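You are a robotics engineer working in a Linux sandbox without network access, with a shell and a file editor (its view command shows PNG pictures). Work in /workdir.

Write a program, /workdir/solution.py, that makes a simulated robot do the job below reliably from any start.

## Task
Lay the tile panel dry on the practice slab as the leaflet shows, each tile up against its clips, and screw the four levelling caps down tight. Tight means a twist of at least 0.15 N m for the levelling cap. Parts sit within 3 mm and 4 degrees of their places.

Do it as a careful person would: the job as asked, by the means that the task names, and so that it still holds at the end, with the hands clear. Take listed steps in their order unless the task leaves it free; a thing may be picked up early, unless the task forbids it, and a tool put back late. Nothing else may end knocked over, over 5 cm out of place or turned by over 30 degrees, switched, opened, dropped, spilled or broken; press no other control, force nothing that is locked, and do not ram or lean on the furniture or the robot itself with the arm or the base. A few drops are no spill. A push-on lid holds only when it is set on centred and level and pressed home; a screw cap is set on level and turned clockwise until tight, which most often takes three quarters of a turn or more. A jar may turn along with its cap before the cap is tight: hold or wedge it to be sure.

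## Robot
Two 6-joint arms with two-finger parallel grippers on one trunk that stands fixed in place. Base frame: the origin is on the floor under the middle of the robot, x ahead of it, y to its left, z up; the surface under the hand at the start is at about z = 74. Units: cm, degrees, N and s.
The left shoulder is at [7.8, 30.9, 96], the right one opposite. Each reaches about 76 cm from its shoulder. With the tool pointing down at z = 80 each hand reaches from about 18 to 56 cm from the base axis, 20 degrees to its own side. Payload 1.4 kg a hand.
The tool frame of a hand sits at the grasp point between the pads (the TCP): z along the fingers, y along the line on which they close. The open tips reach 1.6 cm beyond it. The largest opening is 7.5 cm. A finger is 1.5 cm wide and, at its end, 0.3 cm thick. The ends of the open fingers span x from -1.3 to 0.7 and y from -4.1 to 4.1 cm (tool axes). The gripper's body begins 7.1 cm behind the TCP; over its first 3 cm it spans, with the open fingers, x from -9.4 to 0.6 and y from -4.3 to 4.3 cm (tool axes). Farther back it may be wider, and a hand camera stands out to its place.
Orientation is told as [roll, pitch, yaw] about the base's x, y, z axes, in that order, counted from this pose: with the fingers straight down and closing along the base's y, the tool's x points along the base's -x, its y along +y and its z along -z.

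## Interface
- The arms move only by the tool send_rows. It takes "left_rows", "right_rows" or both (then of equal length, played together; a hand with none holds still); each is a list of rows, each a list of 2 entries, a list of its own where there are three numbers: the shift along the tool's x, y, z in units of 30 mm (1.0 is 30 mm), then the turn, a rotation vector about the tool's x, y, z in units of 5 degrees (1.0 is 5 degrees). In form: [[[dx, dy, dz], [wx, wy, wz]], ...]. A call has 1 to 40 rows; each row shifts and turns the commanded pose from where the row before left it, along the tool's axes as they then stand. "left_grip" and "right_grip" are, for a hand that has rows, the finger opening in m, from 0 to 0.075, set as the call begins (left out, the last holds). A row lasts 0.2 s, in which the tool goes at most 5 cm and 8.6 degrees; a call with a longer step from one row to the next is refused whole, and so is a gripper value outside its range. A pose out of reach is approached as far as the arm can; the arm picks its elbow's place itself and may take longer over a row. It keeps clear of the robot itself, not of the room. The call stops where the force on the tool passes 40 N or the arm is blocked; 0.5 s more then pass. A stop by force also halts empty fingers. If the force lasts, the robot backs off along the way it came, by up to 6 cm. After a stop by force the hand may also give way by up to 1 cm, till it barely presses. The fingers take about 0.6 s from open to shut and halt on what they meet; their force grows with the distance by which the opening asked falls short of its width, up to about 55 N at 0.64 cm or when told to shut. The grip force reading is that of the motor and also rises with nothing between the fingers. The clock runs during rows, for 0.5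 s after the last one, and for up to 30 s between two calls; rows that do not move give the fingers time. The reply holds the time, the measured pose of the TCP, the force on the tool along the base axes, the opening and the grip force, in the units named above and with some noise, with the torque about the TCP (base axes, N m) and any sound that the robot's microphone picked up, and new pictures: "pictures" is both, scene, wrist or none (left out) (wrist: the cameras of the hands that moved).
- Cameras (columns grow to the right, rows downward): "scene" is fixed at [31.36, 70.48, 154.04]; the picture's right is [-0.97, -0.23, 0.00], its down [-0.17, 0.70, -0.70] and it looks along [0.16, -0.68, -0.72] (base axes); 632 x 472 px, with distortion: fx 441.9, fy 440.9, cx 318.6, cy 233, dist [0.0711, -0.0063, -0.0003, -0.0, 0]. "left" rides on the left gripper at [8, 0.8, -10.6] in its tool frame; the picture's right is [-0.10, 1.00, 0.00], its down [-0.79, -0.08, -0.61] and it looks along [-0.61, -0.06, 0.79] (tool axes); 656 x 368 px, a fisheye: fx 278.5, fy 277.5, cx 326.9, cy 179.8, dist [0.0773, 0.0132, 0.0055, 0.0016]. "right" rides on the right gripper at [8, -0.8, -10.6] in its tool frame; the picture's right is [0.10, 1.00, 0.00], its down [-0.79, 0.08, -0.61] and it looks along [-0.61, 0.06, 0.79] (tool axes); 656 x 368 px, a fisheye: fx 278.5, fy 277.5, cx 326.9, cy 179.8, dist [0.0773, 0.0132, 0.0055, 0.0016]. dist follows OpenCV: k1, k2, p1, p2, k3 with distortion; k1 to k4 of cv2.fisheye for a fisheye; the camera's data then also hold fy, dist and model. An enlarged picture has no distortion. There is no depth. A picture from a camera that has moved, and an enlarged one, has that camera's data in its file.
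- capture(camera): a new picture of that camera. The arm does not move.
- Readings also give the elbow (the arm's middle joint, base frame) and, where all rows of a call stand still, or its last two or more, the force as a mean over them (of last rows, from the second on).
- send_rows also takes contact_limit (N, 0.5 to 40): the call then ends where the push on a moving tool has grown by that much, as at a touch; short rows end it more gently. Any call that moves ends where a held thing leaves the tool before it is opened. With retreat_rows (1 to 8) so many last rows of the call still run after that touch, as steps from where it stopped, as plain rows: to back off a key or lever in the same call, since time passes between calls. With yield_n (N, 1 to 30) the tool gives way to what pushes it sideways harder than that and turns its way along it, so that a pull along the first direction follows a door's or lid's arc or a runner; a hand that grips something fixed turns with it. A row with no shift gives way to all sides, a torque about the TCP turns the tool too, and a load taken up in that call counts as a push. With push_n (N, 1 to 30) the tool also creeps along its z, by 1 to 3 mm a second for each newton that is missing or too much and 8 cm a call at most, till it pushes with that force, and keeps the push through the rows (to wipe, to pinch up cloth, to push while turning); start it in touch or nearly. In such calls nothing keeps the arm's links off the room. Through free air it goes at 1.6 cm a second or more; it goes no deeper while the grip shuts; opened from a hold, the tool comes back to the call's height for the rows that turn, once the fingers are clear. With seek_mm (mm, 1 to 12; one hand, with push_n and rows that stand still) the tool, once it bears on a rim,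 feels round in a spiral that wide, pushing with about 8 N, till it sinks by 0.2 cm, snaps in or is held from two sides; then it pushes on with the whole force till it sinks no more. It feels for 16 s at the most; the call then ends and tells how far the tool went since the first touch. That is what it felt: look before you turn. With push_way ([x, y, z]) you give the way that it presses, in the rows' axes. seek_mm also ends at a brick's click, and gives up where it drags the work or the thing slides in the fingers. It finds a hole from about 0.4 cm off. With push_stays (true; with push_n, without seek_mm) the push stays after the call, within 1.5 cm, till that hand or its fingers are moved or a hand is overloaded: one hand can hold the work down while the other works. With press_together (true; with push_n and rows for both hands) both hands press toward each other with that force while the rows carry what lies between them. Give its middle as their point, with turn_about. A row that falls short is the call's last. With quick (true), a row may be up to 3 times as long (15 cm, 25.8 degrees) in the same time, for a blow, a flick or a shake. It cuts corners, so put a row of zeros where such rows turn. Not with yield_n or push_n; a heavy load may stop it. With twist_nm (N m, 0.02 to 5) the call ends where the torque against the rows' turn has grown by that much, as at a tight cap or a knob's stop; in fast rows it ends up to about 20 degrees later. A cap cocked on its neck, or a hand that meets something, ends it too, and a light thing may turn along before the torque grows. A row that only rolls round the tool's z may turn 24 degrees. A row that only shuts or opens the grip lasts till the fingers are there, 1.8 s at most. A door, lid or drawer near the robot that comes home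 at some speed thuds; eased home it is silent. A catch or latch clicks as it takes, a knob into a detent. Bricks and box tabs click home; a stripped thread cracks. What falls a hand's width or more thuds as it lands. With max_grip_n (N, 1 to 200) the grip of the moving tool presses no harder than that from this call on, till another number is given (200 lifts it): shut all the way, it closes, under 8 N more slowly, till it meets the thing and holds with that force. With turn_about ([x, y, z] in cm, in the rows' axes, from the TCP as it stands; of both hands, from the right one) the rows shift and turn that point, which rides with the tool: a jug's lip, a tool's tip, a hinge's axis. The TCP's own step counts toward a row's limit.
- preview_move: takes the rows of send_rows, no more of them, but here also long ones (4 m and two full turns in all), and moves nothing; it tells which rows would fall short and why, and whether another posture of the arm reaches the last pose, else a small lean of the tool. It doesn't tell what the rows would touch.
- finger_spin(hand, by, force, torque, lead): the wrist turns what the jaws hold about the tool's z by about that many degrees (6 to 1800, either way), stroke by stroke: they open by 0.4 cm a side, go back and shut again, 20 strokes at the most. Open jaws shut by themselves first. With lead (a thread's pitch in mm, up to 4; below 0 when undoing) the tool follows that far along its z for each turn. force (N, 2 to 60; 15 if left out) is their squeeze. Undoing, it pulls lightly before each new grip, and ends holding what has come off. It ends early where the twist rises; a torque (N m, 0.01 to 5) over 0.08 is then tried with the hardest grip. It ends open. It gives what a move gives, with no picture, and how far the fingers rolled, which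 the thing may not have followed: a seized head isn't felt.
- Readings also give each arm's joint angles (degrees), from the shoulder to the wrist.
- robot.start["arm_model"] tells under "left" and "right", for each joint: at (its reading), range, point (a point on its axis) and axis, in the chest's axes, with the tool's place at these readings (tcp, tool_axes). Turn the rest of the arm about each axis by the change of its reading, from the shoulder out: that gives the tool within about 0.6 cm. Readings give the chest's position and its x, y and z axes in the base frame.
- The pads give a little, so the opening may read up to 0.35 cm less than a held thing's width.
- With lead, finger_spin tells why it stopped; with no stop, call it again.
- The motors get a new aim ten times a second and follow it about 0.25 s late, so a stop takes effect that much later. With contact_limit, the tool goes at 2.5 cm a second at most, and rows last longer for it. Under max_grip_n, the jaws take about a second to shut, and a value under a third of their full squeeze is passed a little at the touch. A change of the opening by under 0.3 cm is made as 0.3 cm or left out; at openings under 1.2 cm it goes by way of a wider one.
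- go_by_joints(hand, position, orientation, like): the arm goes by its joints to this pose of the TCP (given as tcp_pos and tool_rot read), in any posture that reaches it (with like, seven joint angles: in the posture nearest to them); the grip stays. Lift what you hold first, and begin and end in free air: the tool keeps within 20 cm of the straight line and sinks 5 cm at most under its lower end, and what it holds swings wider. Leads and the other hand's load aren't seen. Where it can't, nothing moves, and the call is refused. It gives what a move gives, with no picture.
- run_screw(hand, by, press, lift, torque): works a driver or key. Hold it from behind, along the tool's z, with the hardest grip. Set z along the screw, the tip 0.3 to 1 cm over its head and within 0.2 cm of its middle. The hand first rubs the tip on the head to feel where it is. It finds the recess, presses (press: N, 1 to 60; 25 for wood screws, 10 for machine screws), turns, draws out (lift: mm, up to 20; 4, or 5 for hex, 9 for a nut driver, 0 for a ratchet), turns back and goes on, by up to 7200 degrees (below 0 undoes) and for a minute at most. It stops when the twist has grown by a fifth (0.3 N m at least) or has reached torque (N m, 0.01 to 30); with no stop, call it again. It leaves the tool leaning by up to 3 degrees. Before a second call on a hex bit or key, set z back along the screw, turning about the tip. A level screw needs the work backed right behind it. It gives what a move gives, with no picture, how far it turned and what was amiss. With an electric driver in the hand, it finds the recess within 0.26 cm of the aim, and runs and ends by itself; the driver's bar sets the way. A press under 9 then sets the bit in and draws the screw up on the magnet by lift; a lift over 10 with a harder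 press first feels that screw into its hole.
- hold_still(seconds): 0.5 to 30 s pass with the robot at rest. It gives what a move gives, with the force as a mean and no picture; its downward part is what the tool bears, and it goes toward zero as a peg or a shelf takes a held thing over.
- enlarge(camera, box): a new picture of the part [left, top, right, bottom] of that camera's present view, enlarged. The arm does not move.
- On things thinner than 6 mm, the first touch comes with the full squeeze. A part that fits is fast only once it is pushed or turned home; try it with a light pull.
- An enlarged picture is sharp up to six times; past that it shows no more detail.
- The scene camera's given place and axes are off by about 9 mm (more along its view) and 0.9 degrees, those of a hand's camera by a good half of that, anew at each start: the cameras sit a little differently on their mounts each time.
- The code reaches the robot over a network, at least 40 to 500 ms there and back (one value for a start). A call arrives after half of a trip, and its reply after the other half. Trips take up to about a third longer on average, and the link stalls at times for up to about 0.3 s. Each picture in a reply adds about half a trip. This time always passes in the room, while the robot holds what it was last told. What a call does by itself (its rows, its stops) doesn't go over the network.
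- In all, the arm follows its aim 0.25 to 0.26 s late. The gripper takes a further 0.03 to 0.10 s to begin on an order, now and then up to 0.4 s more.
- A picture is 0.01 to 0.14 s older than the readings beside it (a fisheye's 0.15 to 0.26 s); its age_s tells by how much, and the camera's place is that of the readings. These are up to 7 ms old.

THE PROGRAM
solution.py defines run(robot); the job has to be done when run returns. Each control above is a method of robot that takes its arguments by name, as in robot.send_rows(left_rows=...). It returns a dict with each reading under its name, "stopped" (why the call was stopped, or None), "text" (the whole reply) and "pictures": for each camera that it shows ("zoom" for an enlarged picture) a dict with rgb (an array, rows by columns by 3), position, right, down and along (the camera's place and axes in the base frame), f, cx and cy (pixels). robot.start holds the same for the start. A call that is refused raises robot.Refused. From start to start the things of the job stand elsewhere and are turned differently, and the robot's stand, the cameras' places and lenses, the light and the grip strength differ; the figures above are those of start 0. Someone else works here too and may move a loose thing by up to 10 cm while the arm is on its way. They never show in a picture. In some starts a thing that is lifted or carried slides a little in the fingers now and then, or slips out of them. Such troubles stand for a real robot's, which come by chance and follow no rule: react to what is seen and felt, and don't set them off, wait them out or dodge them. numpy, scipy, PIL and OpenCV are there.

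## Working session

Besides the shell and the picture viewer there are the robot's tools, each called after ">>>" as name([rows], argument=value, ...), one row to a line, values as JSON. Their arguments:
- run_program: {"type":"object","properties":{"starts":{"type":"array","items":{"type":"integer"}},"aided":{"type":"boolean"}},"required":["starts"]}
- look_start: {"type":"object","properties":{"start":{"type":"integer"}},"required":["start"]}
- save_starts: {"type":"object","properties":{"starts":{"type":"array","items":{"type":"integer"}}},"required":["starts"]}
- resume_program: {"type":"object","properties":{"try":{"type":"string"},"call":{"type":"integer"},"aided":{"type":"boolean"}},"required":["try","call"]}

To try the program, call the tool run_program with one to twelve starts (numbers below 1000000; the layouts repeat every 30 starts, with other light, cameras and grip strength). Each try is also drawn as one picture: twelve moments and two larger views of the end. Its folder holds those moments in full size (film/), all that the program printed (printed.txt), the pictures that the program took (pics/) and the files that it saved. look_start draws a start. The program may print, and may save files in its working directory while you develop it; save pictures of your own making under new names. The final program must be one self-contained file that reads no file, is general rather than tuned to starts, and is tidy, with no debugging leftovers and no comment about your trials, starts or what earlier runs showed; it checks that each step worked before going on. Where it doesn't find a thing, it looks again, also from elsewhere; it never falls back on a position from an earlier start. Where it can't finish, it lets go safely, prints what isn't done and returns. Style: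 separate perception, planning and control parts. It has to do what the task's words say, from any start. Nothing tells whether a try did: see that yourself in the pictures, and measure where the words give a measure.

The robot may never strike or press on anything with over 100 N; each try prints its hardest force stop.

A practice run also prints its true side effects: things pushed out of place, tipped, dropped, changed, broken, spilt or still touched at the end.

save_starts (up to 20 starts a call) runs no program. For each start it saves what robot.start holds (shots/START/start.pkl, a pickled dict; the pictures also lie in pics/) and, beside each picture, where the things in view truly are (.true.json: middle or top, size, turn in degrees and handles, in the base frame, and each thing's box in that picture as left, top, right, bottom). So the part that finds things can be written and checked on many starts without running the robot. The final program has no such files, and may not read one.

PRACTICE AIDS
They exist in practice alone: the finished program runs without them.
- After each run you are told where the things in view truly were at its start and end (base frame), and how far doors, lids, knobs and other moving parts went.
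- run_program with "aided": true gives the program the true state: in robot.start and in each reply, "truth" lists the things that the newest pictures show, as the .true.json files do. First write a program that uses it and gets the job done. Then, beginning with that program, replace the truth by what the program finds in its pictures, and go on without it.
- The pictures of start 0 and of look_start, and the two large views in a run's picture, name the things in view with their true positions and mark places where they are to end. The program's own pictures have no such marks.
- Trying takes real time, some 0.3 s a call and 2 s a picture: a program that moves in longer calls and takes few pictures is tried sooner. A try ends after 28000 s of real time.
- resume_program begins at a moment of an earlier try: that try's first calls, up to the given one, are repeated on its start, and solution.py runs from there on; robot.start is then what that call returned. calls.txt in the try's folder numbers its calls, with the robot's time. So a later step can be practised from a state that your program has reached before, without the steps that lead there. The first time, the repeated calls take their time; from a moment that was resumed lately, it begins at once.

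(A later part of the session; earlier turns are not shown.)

```bash
cd /workdir/dev; cat src/00_head.py src/10_geometry.py src/20_things.py
```

```text
"""Lays a dry tile panel on the practice slab and screws its levelling caps tight."""

import functools
import itertools
import math
from dataclasses import dataclass, field

import cv2
import numpy as np
from scipy import linalg, ndimage
from scipy.spatial import ConvexHull
from scipy.spatial.transform import Rotation


# =============================================================================
# Geometry: poses are 4 x 4 matrices, lengths are in cm, angles in degrees
# =============================================================================

X_AXIS, Y_AXIS, UP = np.eye(3)
FINGERS_DOWN = np.diag([-1.0, 1.0, -1.0])


def unit(v):
    v = np.asarray(v, float)
    return v / np.maximum(np.linalg.norm(v, axis=-1, keepdims=True), 1e-12)


def norm(v):
    return float(np.linalg.norm(v))


def columns(rows):
    return tuple(np.array(column) for column in zip(*rows))


def turn(vector):
    """Rotation matrix of a rotation vector."""
    return cv2.Rodrigues(np.radians(np.asarray(vector, float)))[0]


def turn_vector(rotation):
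    return np.degrees(Rotation.from_matrix(rotation).as_rotvec())


def turn_between(a, b):
    """The shortest rotation vector that takes direction a to direction b."""
    axis = np.cross(a, b)
    return unit(axis) * math.degrees(math.atan2(norm(axis), np.dot(a, b)))


def pose(position=(0, 0, 0), rotation=None):
    result = np.eye(4)
    result[:3, 3] = position
    if rotation is not None:
        result[:3, :3] = rotation
    return result


def flat_pose(position, yaw=0.0):
    return pose(position, turn(UP * yaw))


def inverse(p):
    return pose(-p[:3, :3].T @ p[:3, 3], p[:3, :3].T)


def apply(p, points):
    return np.asarray(points, float) @ p[:3, :3].T + p[:3, 3]


def shifted(p, shift):
    return pose(p[:3, 3] + shift, p[:3, :3])


def turned_about(p, vector, centre):
    rotation = turn(vector)
    return pose(centre + rotation @ (p[:3, 3] - centre), rotation @ p[:3, :3])


def moved(p, twist):
    """The pose shifted by twist[:3] and turned about its origin by twist[3:], in outer axes."""
    return pose(p[:3, 3] + twist[:3], turn(twist[3:]) @ p[:3, :3])


def twist_between(a, b):
    """The twist that moves pose a to pose b."""
    return np.concatenate([b[:3, 3] - a[:3, 3], turn_vector(b[:3, :3] @ a[:3, :3].T)])


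def yaw_of(p):
    return math.degrees(math.atan2(p[1, 0], p[0, 0]))


def lean_of(p):
    return math.degrees(math.acos(min(1.0, max(-1.0, p[2, 2]))))


def wrap(angle, period=360.0):
    return (angle + period / 2) % period - period / 2


def tool_rotation(yaw, tilt=0.0, roll=0.0):
    """Fingers down, tilted forward about their closing line, rolled sideways, then yawed."""
    return turn(UP * yaw) @ turn(X_AXIS * roll) @ turn(Y_AXIS * -tilt) @ FINGERS_DOWN


def spread_of(shifts, turns, axes=np.eye(3)):
    """Covariance of a twist, from its standard deviations along the given axes."""
    sigmas = np.concatenate([np.broadcast_to(shifts, 3), np.broadcast_to(turns, 3)])
    root = np.kron(np.eye(2), axes) * sigmas
    return root @ root.T


def derivative(function, x, step=1e-3):
    """Jacobian, as twists, of a function that gives a pose."""
    at_x = function(x)
    return np.stack([twist_between(at_x, function(x + step * e)) for e in np.eye(len(x))], 1) / step


class Solid:
    """A convex solid: its corners, its face planes and the edges between its faces."""

    def __init__(self, corners):
        self.corners = np.asarray(corners, float)
        hull = ConvexHull(self.corners)
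        self.planes = np.unique(hull.equations.round(6), axis=0)
        self.triangles = list(zip(self.corners[hull.simplices], hull.equations[:, :3]))
        self.edges = []
        for i, neighbours in enumerate(hull.neighbors):
            for k, j in enumerate(neighbours):
                one, other = hull.equations[i, :3], hull.equations[j, :3]
                if i < j and one @ other < 0.9995:
                    a, b = self.corners[np.delete(hull.simplices[i], k)]
                    self.edges.append((a, b, one, other))

    def crossed(self, start, ends, margin=0.0):
        """Which straight stretches from one start pass through the solid, grown by the margin."""
        at_start = self.planes[:, :3] @ start + self.planes[:, 3] - margin
        change = (ends - start) @ self.planes[:, :3].T
        change[np.abs(change) < 1e-9] = 1e-9
        share = -at_start / change
        enter = np.where(change < 0, share, 0.0).max(axis=-1)
        leave = np.where(change > 0, share, 1.0).min(axis=-1)
        return np.maximum(enter, 0.0) < np.minimum(leave, 1.0)

    def distance(self, points):
        """How far points lie outside the solid, along its face normals."""
        return (points @ self.planes[:, :3].T + self.planes[:, 3]).max(axis=-1)


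def oblong(half_x, half_y, z, centre=(0.0, 0.0)):
    return [(centre[0] + i * half_x, centre[1] + j * half_y, z)
            for i, j in ((-1, -1), (1, -1), (1, 1), (-1, 1))]


def block(half_x, half_y, low, high, centre=(0.0, 0.0)):
    return Solid(oblong(half_x, half_y, low, centre) + oblong(half_x, half_y, high, centre))


def ring(radius, z, count=24):
    angles = np.arange(count) * 2 * np.pi / count
    return [(radius * np.cos(a), radius * np.sin(a), z) for a in angles]


class Shape:
    """A thing as convex solids, with points along the edges by which pictures show it.

    Each point has the direction of its edge and the normals of the two faces that meet there.
    Where lines are given, each by its ends and its outward direction, they stand for the edges.
    Marks are edges within the outline, such as the rim of a hole, each with the number of its solid.
    """

    def __init__(self, solids, spacing, lines=(), marks=()):
        self.solids = solids
        self.corners = np.concatenate([solid.corners for solid in solids])
        self.centre = (self.corners.min(axis=0) + self.corners.max(axis=0)) / 2
        self.radius = np.linalg.norm(self.corners - self.centre, axis=1).max()
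        edges = ([(a, b, outward, outward, -1) for a, b, outward in lines]
                 or [edge + (i,) for i, solid in enumerate(solids) for edge in solid.edges])
        rows = []
        for marked, (a, b, one, other, owner) in [(False, edge) for edge in edges] + [(True, mark) for mark in marks]:
            count = max(1, round(norm(b - a) / spacing))
            for share in (np.arange(count) + 0.5) / count:
                rows.append((a + share * (b - a), unit(b - a), one, other, owner, marked))
        self.points, self.along, self.one, self.other, self.owner, self.marked = columns(rows)

    def skin(self):
        """Points strewn over the surface, and its normals there."""
        triangles, normals = columns(pair for solid in self.solids for pair in solid.triangles)
        areas = np.linalg.norm(np.cross(triangles[:, 1] - triangles[:, 0], triangles[:, 2] - triangles[:, 0]), axis=1)
        random = np.random.default_rng(0)
        chosen = random.choice(len(areas), 300, p=areas / areas.sum())
        points = np.einsum("ni,nij->nj", random.dirichlet((1, 1, 1), len(chosen)), triangles[chosen])
        outside = self.distance(points + 0.05 * normals[chosen]) > 0
        return points[outside], normals[chosen][outside]

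    def distance(self, points):
        return np.min([solid.distance(points) for solid in self.solids], axis=0)

    def hides(self, eye, points, margin):
        return np.any([solid.crossed(eye, points, margin) for solid in self.solids], axis=0)


# =============================================================================
# The things of the job. The work frame lies on the middle of the slab's top, with x across the
# slab away from the robot and y along it. A part's frame lies in the middle of its underside.
# =============================================================================

SLAB_HALF = (11.54, 17.555)
TABLE_Z, BOARD_Z = -2.2, -1.0
SLAB_Z_IN_BASE = 76.2
ROW_PITCH, TILE_PITCH = 5.36, 10.36
POCKET_HALF, POCKET_DEPTH = (1.553, 1.849), 0.2
GROOVE_HALF, GROOVE_DEPTH, GROOVE_Y = (7.925, 0.534), 0.3, 15.996
POCKETS = [(i * ROW_PITCH / 2, j * TILE_PITCH / 2) for i in (1, -1) for j in (1, -1)]
GROOVES = [(0.0, GROOVE_Y), (0.0, -GROOVE_Y)]
TILE_THICKNESS, STRAP_TOP, CAP_HEIGHT = 1.0, 3.2, 3.4


def rim(centre, half, around_hollow):
    """The four lines round an oblong on the slab's top, each with the direction off that top."""
    corners = np.array(oblong(*half, 0.0, centre))
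    sides = zip(corners, np.roll(corners, -1, axis=0))
    return [(a, b, unit(np.cross(UP, b - a)) * (1 if around_hollow else -1)) for a, b in sides]


def slab_shape():
    lines = rim((0.0, 0.0), SLAB_HALF, False)
    lines += [line for centre in POCKETS for line in rim(centre, POCKET_HALF, True)]
    lines += [line for centre in GROOVES for line in rim(centre, GROOVE_HALF, True)]
    return Shape([block(*SLAB_HALF, TABLE_Z, 0.0)], 0.5, lines)


def clip_shape(p=(1.5, 1.8, 0.17, 0.145, 0.73, 2.86, 0.04, 0.52, 3.12, 1.31, 0.14, 0.62, 0.8)):
    strap = Solid(oblong(p[3], p[4], p[2] + 0.02) + oblong(p[3], p[4], p[5]) + oblong(p[6], p[7], p[8]))
    rib = Solid(oblong(p[9], p[10], p[2] + 0.02) + oblong(p[9], p[10], p[11]) + oblong(p[9], 0.02, p[12]))
    return Shape([block(p[0], p[1], 0.0, p[2]), strap, rib], 0.3)


def loop(corners, facing, outward, solid):
    """Marks round a face; the faces next to it look outward, or inward round a hole."""
    corners = np.array(corners)
    return [(a, b, facing, unit(unit(np.cross(b - a, UP)) * outward + facing * (outward < 0)), solid)
            for a, b in zip(corners, np.roll(corners, -1, axis=0))]


def cap_shape():
    flange = Solid(ring(1.88, 0.0) + ring(1.88, 0.49) + ring(1.31, 1.08))
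    body = Solid(ring(1.32, 1.08) + ring(1.32, CAP_HEIGHT))
    marks = (loop(ring(0.77, CAP_HEIGHT, 12), UP, -1, 1) + loop(ring(0.8, 0.35, 12), -UP, -1, 0)
             + loop(ring(1.88, 0.49), UP, 1, 0))
    return Shape([flange, body], 0.4, marks=marks)


def tile_shape():
    solid = Solid(oblong(2.37, 4.87, 0.0) + oblong(2.5, 5.0, 0.13) + oblong(2.5, 5.0, 0.92) + oblong(2.42, 4.92, 1.0))
    return Shape([solid], 0.5, marks=loop(oblong(2.47, 4.97, 0.97), UP, 1, 0))


@dataclass(eq=False)
class Kind:
    """A kind of thing. Its colours are blobs in the space of log(r/g), log(b/g) and the log of
    the brightness, all against the slab's grey: each is a middle and three widths.
    growth tells by how many pixels its outline usually looks too wide."""
    name: str
    sort: str
    shape: Shape
    colours: list
    growth: float = 0.0


TILE_SHAPE = tile_shape()
SLAB = Kind("slab", "slab", slab_shape(), [((0, 0, -0.1), (0.12, 0.12, 0.45))])
WHITE = Kind("white tile", "tile", TILE_SHAPE, [((0.0, 0.015, 0.13), (0.04, 0.07, 0.15)),
                                                ((0.07, -0.1, -0.35), (0.035, 0.05, 0.2))])
GREEN = Kind("green tile", "tile", TILE_SHAPE, [((-0.33, -0.12, -0.7), (0.08, 0.06, 0.35)),
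                                                ((-0.16, -0.05, -0.25), (0.04, 0.04, 0.15))], -0.8)
BLACK = Kind("black tile", "tile", TILE_SHAPE, [((0.01, 0.01, -0.85), (0.035, 0.05, 0.25))], -0.35)
TRIM = Kind("edge trim", "trim", Shape([block(7.86, 0.5, 0.0, 1.22)], 0.5),
            [((0.2, -0.6, -0.35), (0.04, 0.07, 0.3)), ((0.38, -0.9, -0.8), (0.06, 0.15, 0.3))])
CLIP = Kind("levelling clip", "clip", clip_shape(), [((0.24, -1.55, -0.55), (0.06, 0.3, 0.4)),
                                                    ((0.1, -0.95, -0.15), (0.05, 0.15, 0.25))])
CAP = Kind("levelling cap", "cap", cap_shape(), [((1.1, -0.17, -0.95), (0.17, 0.13, 0.4)),
                                                ((1.0, -0.1, -1.9), (0.17, 0.13, 0.3))])
STOCK = {CLIP: 4, CAP: 4, GREEN: 4, WHITE: 4, BLACK: 1, TRIM: 2}


@dataclass(eq=False)
class Part:
    kind: Kind
    pose: np.ndarray
    spread: np.ndarray = None
    credit: float = 0.0
    placed: bool = False

    @property
    def centre(self):
        return apply(self.pose, self.kind.shape.centre)

    def distance(self, points):
        return self.kind.shape.distance(apply(inverse(self.pose), points))


# A finger in the tool frame, with y counted outward from its pad. Its sections, from the tip on,
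# are z, least x, greatest x and thickness; its outline is the one that the hand's camera sees.
FINGER_SECTIONS = [(1.4, -0.6, 0.6, 0.28), (-1.4, -3.1, 0.6, 0.76), (-4.0, -6.0, 0.6, 1.9),
                   (-4.7, -9.4, 0.6, 2.2), (-6.6, -9.4, 0.6, 2.5)]
FINGER_OUTLINE = [(-3.98, 0.148, -2.53), (-1.86, 0.004, -0.15), (-0.557, 0.0, 1.297), (-0.228, 0.003, 1.336),
                  (0.488, 0.006, 1.342), (0.598, 0.234, 1.339), (0.567, 0.311, 1.155), (0.581, 0.759, -1.403),
                  (0.603, 1.46, -3.12)]
WIDEST_OPENING = 7.5


@functools.lru_cache(maxsize=64)
def hand_shape(opening):
    """The gripper with its fingers that far open, in the tool frame."""
    def corners(side, z, least, greatest, thickness):
        return [(x, side * (opening / 2 + y), z) for x in (least, greatest) for y in (0, thickness)]

    fingers = [Solid(corners(side, *a) + corners(side, *b))
               for side in (1, -1) for a, b in zip(FINGER_SECTIONS, FINGER_SECTIONS[1:])]
    return Shape(fingers + [block(5.1, 4.3, -10.1, -6.1, (-4.4, 0.0))], 0.4)


def open_fingers(opening):
    lines = []
    for side in (1, -1):
        points = (np.array(FINGER_OUTLINE) + Y_AXIS * opening / 2) * (1, side, 1)
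        outward = [-side * Y_AXIS] * 4 + [UP] + [side * Y_AXIS] * 3
        lines += zip(points, points[1:], outward)
    shape = Shape([block(2.0, opening / 2, -3.0, 1.4)], 0.15, lines)
    return Kind("fingers", "hand", shape, [((0, 0, -1.5), (0.2, 0.2, 0.5))])
```

```bash
cd /workdir/dev; cat src/30_vision.py src/40_arm_model.py
```

```text
# =============================================================================
# Perception: pictures, and fitting the edges of a known shape to them
# =============================================================================

def colour_space(colours):
    red, green, blue = np.moveaxis(np.maximum(colours, 0) + 0.04, -1, 0)
    return np.stack([np.log(red / green), np.log(blue / green), np.log((red + green + blue) / 3)], -1)


def likeness(kind, colours):
    """From 0 to 1, how well the colours suit a kind of thing."""
    features = colour_space(colours)
    apart = np.min([(((features - np.float32(middle)) / np.float32(widths)) ** 2).sum(axis=-1)
                    for middle, widths in kind.colours], axis=0)
    return 1 / (1 + (apart / 6) ** 2)


class View:
    """One picture with its lens; its colours are given against the slab's grey."""

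    def __init__(self, picture, grey):
        self.image = cv2.GaussianBlur(np.float32(picture["rgb"] / grey), (0, 0), 0.6)
        self.size = np.array(self.image.shape[1::-1])
        self.focal = np.array([picture["f"], picture.get("fy", picture["f"])])
        self.centre = np.array([picture["cx"], picture["cy"]])
        self.bend = np.asarray(picture["dist"], float) if picture.get("model") == "fisheye" else None

    def project(self, points):
        """Pixels of points given in the camera's frame."""
        if self.bend is None:
            return points[..., :2] / np.maximum(points[..., 2:], 1e-3) * self.focal + self.centre
        aside = np.hypot(points[..., 0], points[..., 1])
        angle = np.arctan2(aside, points[..., 2])
        bent = angle * np.polyval([*self.bend[::-1], 1.0], angle * angle)
        return points[..., :2] * (bent / np.maximum(aside, 1e-9))[..., None] * self.focal + self.centre

    def rays(self, pixels):
        """Directions, in the camera's frame, in which the pixels look."""
        flat = (np.asarray(pixels, float) - self.centre) / self.focal
        if self.bend is None:
            return unit(np.concatenate([flat, np.ones_like(flat[..., :1])], -1))
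        bent = angle = np.linalg.norm(flat, axis=-1, keepdims=True)
        for _ in range(8):
            angle = (angle + bent / np.polyval([*self.bend[::-1], 1.0], angle * angle)) / 2
        return np.concatenate([unit(flat) * np.sin(angle), np.cos(angle)], -1)

    def shows(self, points, border=4):
        pixels = self.project(points)
        inside = ((pixels > border) & (pixels < self.size - 1 - border)).all(axis=-1)
        return inside & (unit(points)[..., 2] > 0.42)

    def colours(self, pixels):
        """Colours at a grid of pixels."""
        return cv2.remap(self.image, np.float32(pixels), None, cv2.INTER_LINEAR,
                         borderMode=cv2.BORDER_REPLICATE)


@dataclass
class Look:
    """The pictures taken from one place: a wide one first, then enlarged ones."""
    views: list
    eye: np.ndarray
    tool: np.ndarray
    opening: float

    def in_camera(self, points):
        return apply(inverse(self.eye), points)

    def behind_hand(self, points, margin):
        to_tool = inverse(self.tool)
        hand = hand_shape(round(self.opening, 1))
        return hand.hides(apply(to_tool, self.eye[:3, 3]), apply(to_tool, points), margin)

    def hidden(self, points, others):
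        """Which points lie behind the hand or the other parts, or too close to them to tell."""
        result = self.behind_hand(points, 0.12)
        eye = self.eye[:3, 3]
        sight = unit(points - eye)
        for part in others:
            shape, to_part = part.kind.shape, inverse(part.pose)
            centre = apply(part.pose, shape.centre) - eye
            near = centre @ centre - (sight @ centre) ** 2 < (shape.radius + 0.3) ** 2
            if near.any():
                result[near] |= shape.hides(apply(to_part, eye), apply(to_part, points[near]), 0.1)
        return result

    def sees(self, points):
        return self.views[0].shows(self.in_camera(points)) & ~self.behind_hand(points, 0.2)


def visible_edges(shape, placed, look, others):
    """The edge points of a shape that the camera should see, and which of them are its outline.

    Also gives the share of the outline that nothing else hides."""
    eye = apply(inverse(placed), look.eye[:3, 3])
    sight = unit(eye - shape.points)
    one, other = (sight * shape.one).sum(axis=1), (sight * shape.other).sum(axis=1)
    outline = ((one > 0) != (other > 0)) & ~shape.marked | (shape.owner < 0)
    crease = (np.minimum(one, other) > 0.15) & (((shape.one * shape.other).sum(axis=1) < 0.6) | shape.marked)
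    index = np.flatnonzero(outline | crease)
    for i, solid in enumerate(shape.solids if len(shape.solids) > 1 else ()):
        foreign = shape.owner[index] != i
        index = index[~(foreign & solid.crossed(eye, shape.points[index], 0.01))]
        beyond = shape.points[index] - 2 * shape.radius * sight[index]
        outline[index] &= ~((shape.owner[index] != i) & solid.crossed(eye, beyond))
    whole = max(1, outline[index].sum())
    if others is not None:
        index = index[~look.hidden(apply(placed, shape.points[index]), others)]
    return index, outline[index], whole


class Trace:
    """The edge points of a placed shape in one view, and what the picture holds across them.

    slope tells how many pixels each point moves outward for a twist of the shape; strength tells,
    for each point and each of the offsets, how much it looks like the shape's edge there.
    """

    def __init__(self, kind, placed, look, view, visible, reach):
        shape, (index, outline, _) = kind.shape, visible
        to_camera = inverse(look.eye) @ placed
        shown = view.shows(apply(to_camera, shape.points[index]))
        self.index, self.outline = index[shown], outline[shown]
        self.count = len(self.index)
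        if self.count == 0:
            return
        points = apply(placed, shape.points[self.index])
        seen = look.in_camera(points)
        self.pixels = view.project(seen)
        flow = np.stack([view.project(seen + 1e-3 * axis) - self.pixels for axis in look.eye[:3, :3]], -1) / 1e-3
        along = unit(np.einsum("nij,nj->ni", flow, shape.along[self.index] @ placed[:3, :3].T))
        across = np.stack([-along[:, 1], along[:, 0]], 1)
        gain = np.einsum("ni,nij->nj", across, flow)
        outward = (shape.one + shape.other)[self.index] @ placed[:3, :3].T
        sign = np.where((gain * outward).sum(axis=1) < 0, -1.0, 1.0)[:, None]
        self.across, self.gain = across * sign, gain * sign
        self.slope = np.concatenate([self.gain, np.radians(np.cross(points - placed[:3, 3], self.gain))], 1)
        self.step = 0.5 if reach <= 4 else 1.0
        self._read(kind, view, along, reach)

    def _read(self, kind, view, along, reach):
        near, far = round(1 / self.step), round(2 / self.step)
        count = math.ceil(reach / self.step) + far
        offsets = np.arange(-count, count + 1) * self.step
        line = self.pixels[:, None] + self.across[:, None] * offsets[:, None]
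        profile = sum(view.colours(line + k * along[:, None]) for k in (-1, 0, 1)) / 3
        self.offsets = offsets[far:-far]
        inner, outer = profile[:, far - near:-far - near], profile[:, far + near:near - far]
        self.contrast = np.linalg.norm(inner - outer, axis=-1)
        relative = self.contrast / (np.linalg.norm(inner + outer, axis=-1) / 2 + 0.25)
        alike = likeness(kind, profile)
        inside, outside = alike[:, :-2 * far], alike[:, 2 * far:]
        if kind.sort == "slab":
            plausible = inside * ((inner - outer).sum(axis=-1) > 0)
        else:
            plausible = np.where(self.outline[:, None], (0.15 + 0.85 * inside) * (1 - 0.7 * outside),
                                 0.5 * np.minimum(inside, outside))
        self.strength = plausible * relative ** 2 / (relative ** 2 + 0.07 ** 2)

    def matches(self, expected, tolerance):
        """For each point the offset and the strength of the best edge near where it is expected."""
        before, at, after = self.contrast[:, :-2], self.contrast[:, 1:-1], self.contrast[:, 2:]
        strength = self.strength[:, 1:-1] * (at >= before) * (at > after)
        nearness = np.exp(-0.5 * ((self.offsets[1:-1] - expected[:, None]) / tolerance) ** 2)
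        best = np.arange(self.count), np.argmax(strength * nearness * np.sqrt(at), axis=1)
        bend = np.minimum(before[best] - 2 * at[best] + after[best], -1e-6)
        between = np.clip(0.5 * (before[best] - after[best]) / bend, -0.5, 0.5)
        return self.offsets[1:-1][best[1]] + between * self.step, strength[best]


@dataclass
class Fit:
    """agreement: the share of the visible outline that the picture bears out;
    seen: the share of the whole outline that is visible."""
    pose: np.ndarray
    spread: np.ndarray
    agreement: float
    seen: float

    def holds(self, agreement=0.6, seen=0.25):
        return self.agreement >= agreement and self.seen >= seen


def search_twist(trace, spread, offset, information, doubt):
    """The twist that brings most edge points onto edges.

    Twists are drawn from the spread; the best of them are pulled in on ever sharper edges."""
    rows = np.arange(0, trace.count, 1 + trace.count // 160)
    slope = trace.slope[rows]
    twists = np.random.default_rng(0).standard_normal((1200, 6)) @ np.linalg.cholesky(spread).T
    twists[0] = 0

    def read(table):
        cells = np.rint((twists @ slope.T - trace.offsets[0]) / trace.step).astype(int) + 1
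        return np.pad(table, ((0, 0), (1, 1)))[np.arange(len(rows)), cells.clip(0, table.shape[1] + 1)]

    def ranked(support):
        penalty = 0.003 * (((twists + offset) @ information) * (twists + offset)).sum(axis=1)
        return twists[np.argsort(penalty - read(support).mean(axis=1))]

    for blur, kept in zip(np.geomspace(max(doubt / 3, 1.2), 0.8, 4), (40, 24, 12, 6)):
        apart = trace.offsets[:, None] - trace.offsets
        bell = np.exp(-0.5 * (apart / blur) ** 2) * trace.step
        mass = trace.strength[rows] @ bell
        pull = trace.strength[rows] @ (bell * apart) / (mass + 1e-3)
        support = np.tanh(mass / 2)
        twists = ranked(support)[:kept]
        for _ in range(3):
            weighted = slope.T * read(support)[:, None] / (4 * blur ** 2)
            push = np.einsum("kin,kn->ki", weighted, read(pull)) * 1.4 - (twists + offset) @ information
            twists = twists + np.linalg.solve(weighted @ slope + information, push[..., None])[..., 0]
    return ranked(support)[0]


def refine_twist(kind, traces, offset, information, tolerance):
    """The twist that fits the nearest edges best, with its spread and the share of edges that bear it out.

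    Blur and rounded edges make an outline look a little wider or narrower; that is fitted too."""
    outline = np.concatenate([trace.outline for trace in traces])
    pixels_per_cm = np.concatenate([np.linalg.norm(trace.gain, axis=1) for trace in traces])
    slope = np.c_[np.concatenate([trace.slope for trace in traces]), outline * np.hypot(0.3, 0.012 * pixels_per_cm)]
    noise = np.hypot(0.35, 0.015 * pixels_per_cm)
    found = [trace.matches(np.zeros(trace.count), tolerance * 1.5) for trace in traces]
    offsets, strength = (np.concatenate(column) for column in zip(*found))
    prior, usual = linalg.block_diag(information, 1.0), np.r_[-offset, kind.growth / 0.33]
    twist = np.r_[np.zeros(6), usual[6]]
    for _ in range(5):
        misfit = (offsets - slope @ twist) / (noise * tolerance)
        weights = strength / (1 + misfit ** 2) ** 2 / noise ** 2 / 3
        total = prior + slope.T @ (slope * weights[:, None])
        twist = np.linalg.solve(total, slope.T @ (weights * offsets) + prior @ usual)
    support = (np.abs(offsets - slope @ twist) < 2.2 * noise) & (strength > 0.12)
    weights = np.where(outline, 1.0, min(0.3, 0.2 * outline.sum() / max(1, (~outline).sum())))
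    return twist[:6], np.linalg.inv(total)[:6, :6], float(support @ weights / max(weights.sum(), 1))


def fit_shape(kind, guess, spread, look, others=()):
    """Fits a kind's shape to the pictures, from a guess at its pose with that spread.

    others are the parts that may hide it; with None, not even the hand can."""
    information = np.linalg.inv(spread)
    placed, wide = guess, look.views[0]
    for scale in (1.0, 0.35):
        visible = visible_edges(kind.shape, placed, look, others)
        trace = Trace(kind, placed, look, wide, visible, 1)
        if trace.count < 8:
            return Fit(guess, spread, 0.0, 0.0)
        doubt = scale * np.sqrt(np.einsum("ni,ij,nj->n", trace.slope, spread, trace.slope).mean())
        if doubt > 0.8:
            trace = Trace(kind, placed, look, wide, visible, min(3 * doubt + 2, 40))
            placed = moved(placed, search_twist(trace, spread * scale ** 2, twist_between(guess, placed),
                                                information, doubt))
    stages = [([wide], 3.0), ([wide], 1.8)] + [(look.views, 3.0)] * (len(look.views) > 1) + [(look.views, 1.5)]
    for views, tolerance in stages:
        visible = visible_edges(kind.shape, placed, look, others)
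        traces = [Trace(kind, placed, look, view, visible, min(4, 2 * tolerance)) for view in views]
        if traces[0].count < 8:
            return Fit(guess, spread, 0.0, 0.0)
        traces = [trace for trace in traces if trace.count]
        twist, narrowed, agreement = refine_twist(kind, traces, twist_between(guess, placed), information, tolerance)
        placed = moved(placed, twist)
    return Fit(placed, narrowed, agreement, traces[0].outline.sum() / visible[2])


# =============================================================================
# Perception: where an arm really is, learnt from its pictures of the slab and of its own fingers
# =============================================================================

UPPER_ARM, FOREARM, ELBOW_BEND = 26.4, math.hypot(6.0, 24.5), math.degrees(math.atan2(6.0, 24.5))
SHOULDER_OFFSET, WRIST_LINK, TOOL_OFFSET = 2.0, 7.4, np.array([4.4, 0.0, 16.63])
LOWEST_JOINTS = np.array([-148.0, -88.0, 31.0, -88.0, 2.0, -118.0])
HIGHEST_JOINTS = np.array([173.0, 118.0, 175.0, 88.0, 178.0, 118.0])


class Linkage:
    """An arm's joints as its motors tell them, in the robot's base frame."""

    def __init__(self, side, chest):
        self.side = side
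        self.shoulder = np.asarray(chest) + (6.0, 30.0 * side, 0.0)
        self.flange = np.array([[1, 0, 0], [0, 0, -side], [0, side, 0]], float)

    def chain(self, joints):
        """The points of shoulder, elbow, forearm's end and wrist, and the tool's pose."""
        swing = turn(UP * -self.side * joints[0])
        pitches = np.radians(np.cumsum(joints[1:4]) - (0, ELBOW_BEND, 0))
        links = np.stack([np.sin(pitches), np.zeros(3), np.cos(pitches)], 1) * [[UPPER_ARM], [FOREARM], [WRIST_LINK]]
        points = self.shoulder + np.cumsum(np.vstack([X_AXIS * SHOULDER_OFFSET, links]), axis=0) @ swing.T
        rotation = (swing @ turn(Y_AXIS * sum(joints[1:4])) @ turn(X_AXIS * -self.side * joints[4])
                    @ turn(Y_AXIS * joints[5]) @ self.flange)
        return points, pose(points[3] + rotation @ TOOL_OFFSET, rotation)

    def tool(self, joints):
        return self.chain(joints)[1]

    def joints(self, tool):
        """The joint angles for a pose of the tool. Beyond reach the elbow's angle runs out of range."""
        wrist = tool[:3, 3] - tool[:3, :3] @ TOOL_OFFSET - self.shoulder
        swing = math.degrees(math.atan2(wrist[1], wrist[0]))
        rotation = turn(UP * -swing) @ tool[:3, :3]
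        roll = math.degrees(math.acos(min(1.0, max(-1.0, -self.side * rotation[1, 2]))))
        pitch = math.atan2(rotation[0, 2], rotation[2, 2]) % (2 * math.pi)
        out = math.hypot(wrist[0], wrist[1]) - SHOULDER_OFFSET - WRIST_LINK * math.sin(pitch)
        up = wrist[2] - WRIST_LINK * math.cos(pitch)
        cosine = (out * out + up * up - UPPER_ARM ** 2 - FOREARM ** 2) / (2 * UPPER_ARM * FOREARM)
        bend = math.acos(min(1.0, max(-1.0, cosine)))
        lift = math.degrees(math.atan2(out, up) - math.atan2(FOREARM * math.sin(bend), UPPER_ARM + FOREARM * math.cos(bend)))
        elbow, pitch = math.degrees(bend) + ELBOW_BEND, math.degrees(pitch)
        spin = (turn(Y_AXIS * pitch) @ turn(X_AXIS * -self.side * roll) @ self.flange).T @ rotation
        return np.array([-self.side * swing, lift, elbow - 100 * max(0.0, cosine - 1), pitch - lift - elbow, roll,
                         -self.side * math.degrees(math.atan2(spin[1, 0], spin[0, 0]))])

    def levers(self, joints):
        """The lever with which the hand's weight turns each joint."""
        points, tool = self.chain(joints)
        weight = points[3] + 7.0 * tool[:3, 2]
        swing = turn(UP * -self.side * joints[0])
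        out = (weight - points[:3]) @ swing[:, 0]
        aside = self.side * (weight - points[3]) @ swing[:, 1]
        return np.array([0.0, out[0] - 40.0, out[1] - 25.0, out[2], aside, 0.0])


class Calibration:
    """A Kalman filter over the errors of one arm: where its readings put the tool in the work frame.

    The state holds the joints' offsets, their play, their sag under the hand's weight, the shift
    and lean of the whole arm, the camera's seat on the hand, and a passing rest in the joints and
    in the tool's position that fades as the arm moves on.
    """

    OFFSET, PLAY, SAG, MOUNT, SEAT = (slice(i, i + 6) for i in range(0, 30, 6))
    REST, JOINT_REST, TOOL_REST = slice(30, 39), slice(30, 36), slice(36, 39)
    REST_SIGMAS = np.array([0.09, 0.02, 0.02, 0.08, 0.04, 0.05, 0.025, 0.025, 0.025])

    def __init__(self, linkage, camera_in_tool):
        self.linkage, self.camera_in_tool = linkage, camera_in_tool
        self.base = pose((0, 0, -SLAB_Z_IN_BASE))
        self.state = np.zeros(39)
        self.state[self.OFFSET] = (0, 0.8, -0.3, 0, 0, 0)
        self.state[self.PLAY] = (0.22, 0.06, 0.02, 0.05, 0.15, 0.13)
        self.state[self.SAG] = (0, 0.004, 0, 0.045, 0.02, 0)
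        self.state[self.MOUNT] = (0, 0, -0.4, 0, -0.9, 0)
        self.spread = np.diag(np.concatenate([
            (2.6, 1.0, 1.0, 2.2, 2.0, 2.5), [0.04] * 6, (1e-4, 0.008, 0.008, 0.02, 0.03, 1e-4),
            (2.5, 2.5, 0.5, 0.3, 0.5, 1e-4), [0.6] * 3, [0.45] * 3, self.REST_SIGMAS]) ** 2)

    def _true_joints(self, joints, slack, state):
        return (joints + state[self.OFFSET] + state[self.JOINT_REST] - state[self.PLAY] * slack
                + state[self.SAG] * self.linkage.levers(joints))

    def _mount(self, state):
        shoulder = pose(self.linkage.shoulder)
        return shifted(self.base @ moved(shoulder, state[self.MOUNT]) @ inverse(shoulder), state[self.TOOL_REST])

    def tool(self, joints, slack, state=None):
        """The tool's pose for these readings; slack tells, from -1 to 1, which way each joint trails."""
        state = self.state if state is None else state
        return self._mount(state) @ self.linkage.tool(self._true_joints(joints, slack, state))

    def camera(self, state=None):
        """The camera's pose in the tool frame."""
        return moved(self.camera_in_tool, (self.state if state is None else state)[self.SEAT])

    def joints(self, tool):
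        """The readings at which the tool stands at this pose, with each joint amid its play."""
        true = self.linkage.joints(inverse(self._mount(self.state)) @ tool)
        rough = true - self.state[self.OFFSET]
        return rough + true - self._true_joints(rough, 0.0, self.state)

    @property
    def play(self):
        return np.maximum(self.state[self.PLAY], 0.01)

    def travel(self, change):
        """Lets the passing rest fade after the joints have turned by that much."""
        fade = np.ones(39)
        fade[self.JOINT_REST] = np.exp(-0.05 - np.abs(change) / 1.5)
        fade[self.TOOL_REST] = math.exp(-0.02 - np.abs(change).max() / 20)
        self.state *= fade
        self.spread *= np.outer(fade, fade)
        self.spread[self.REST, self.REST] += np.diag((1 - fade[self.REST] ** 2) * self.REST_SIGMAS ** 2)

    def unsettle(self, factor):
        self.spread[self.REST, self.REST] += np.diag(self.REST_SIGMAS ** 2) * factor

    def learn(self, shows, measure, doubt):
        """Learns from a fit. shows(state) is the pose at which a thing should be seen;
        measure(pose, spread) fits it, or gives None; doubt is the spread of one picture alone."""
        slope, expected = derivative(shows, self.state), shows(self.state)
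        spread = slope @ self.spread @ slope.T + doubt
        fit = measure(expected, spread)
        if fit is None:
            return None
        misfit = twist_between(expected, fit.pose)
        surprise = misfit @ np.linalg.solve(spread, misfit) / 20
        if surprise > 1:
            self.unsettle(surprise)
            spread = slope @ self.spread @ slope.T + doubt * surprise
        gain = self.spread @ slope.T @ np.linalg.inv(spread)
        self.state = self.state + gain @ misfit
        self.state += gain @ (slope @ gain @ misfit - twist_between(expected, shows(self.state)))
        self.spread = self.spread - gain @ (spread - fit.spread) @ gain.T
        return fit
```

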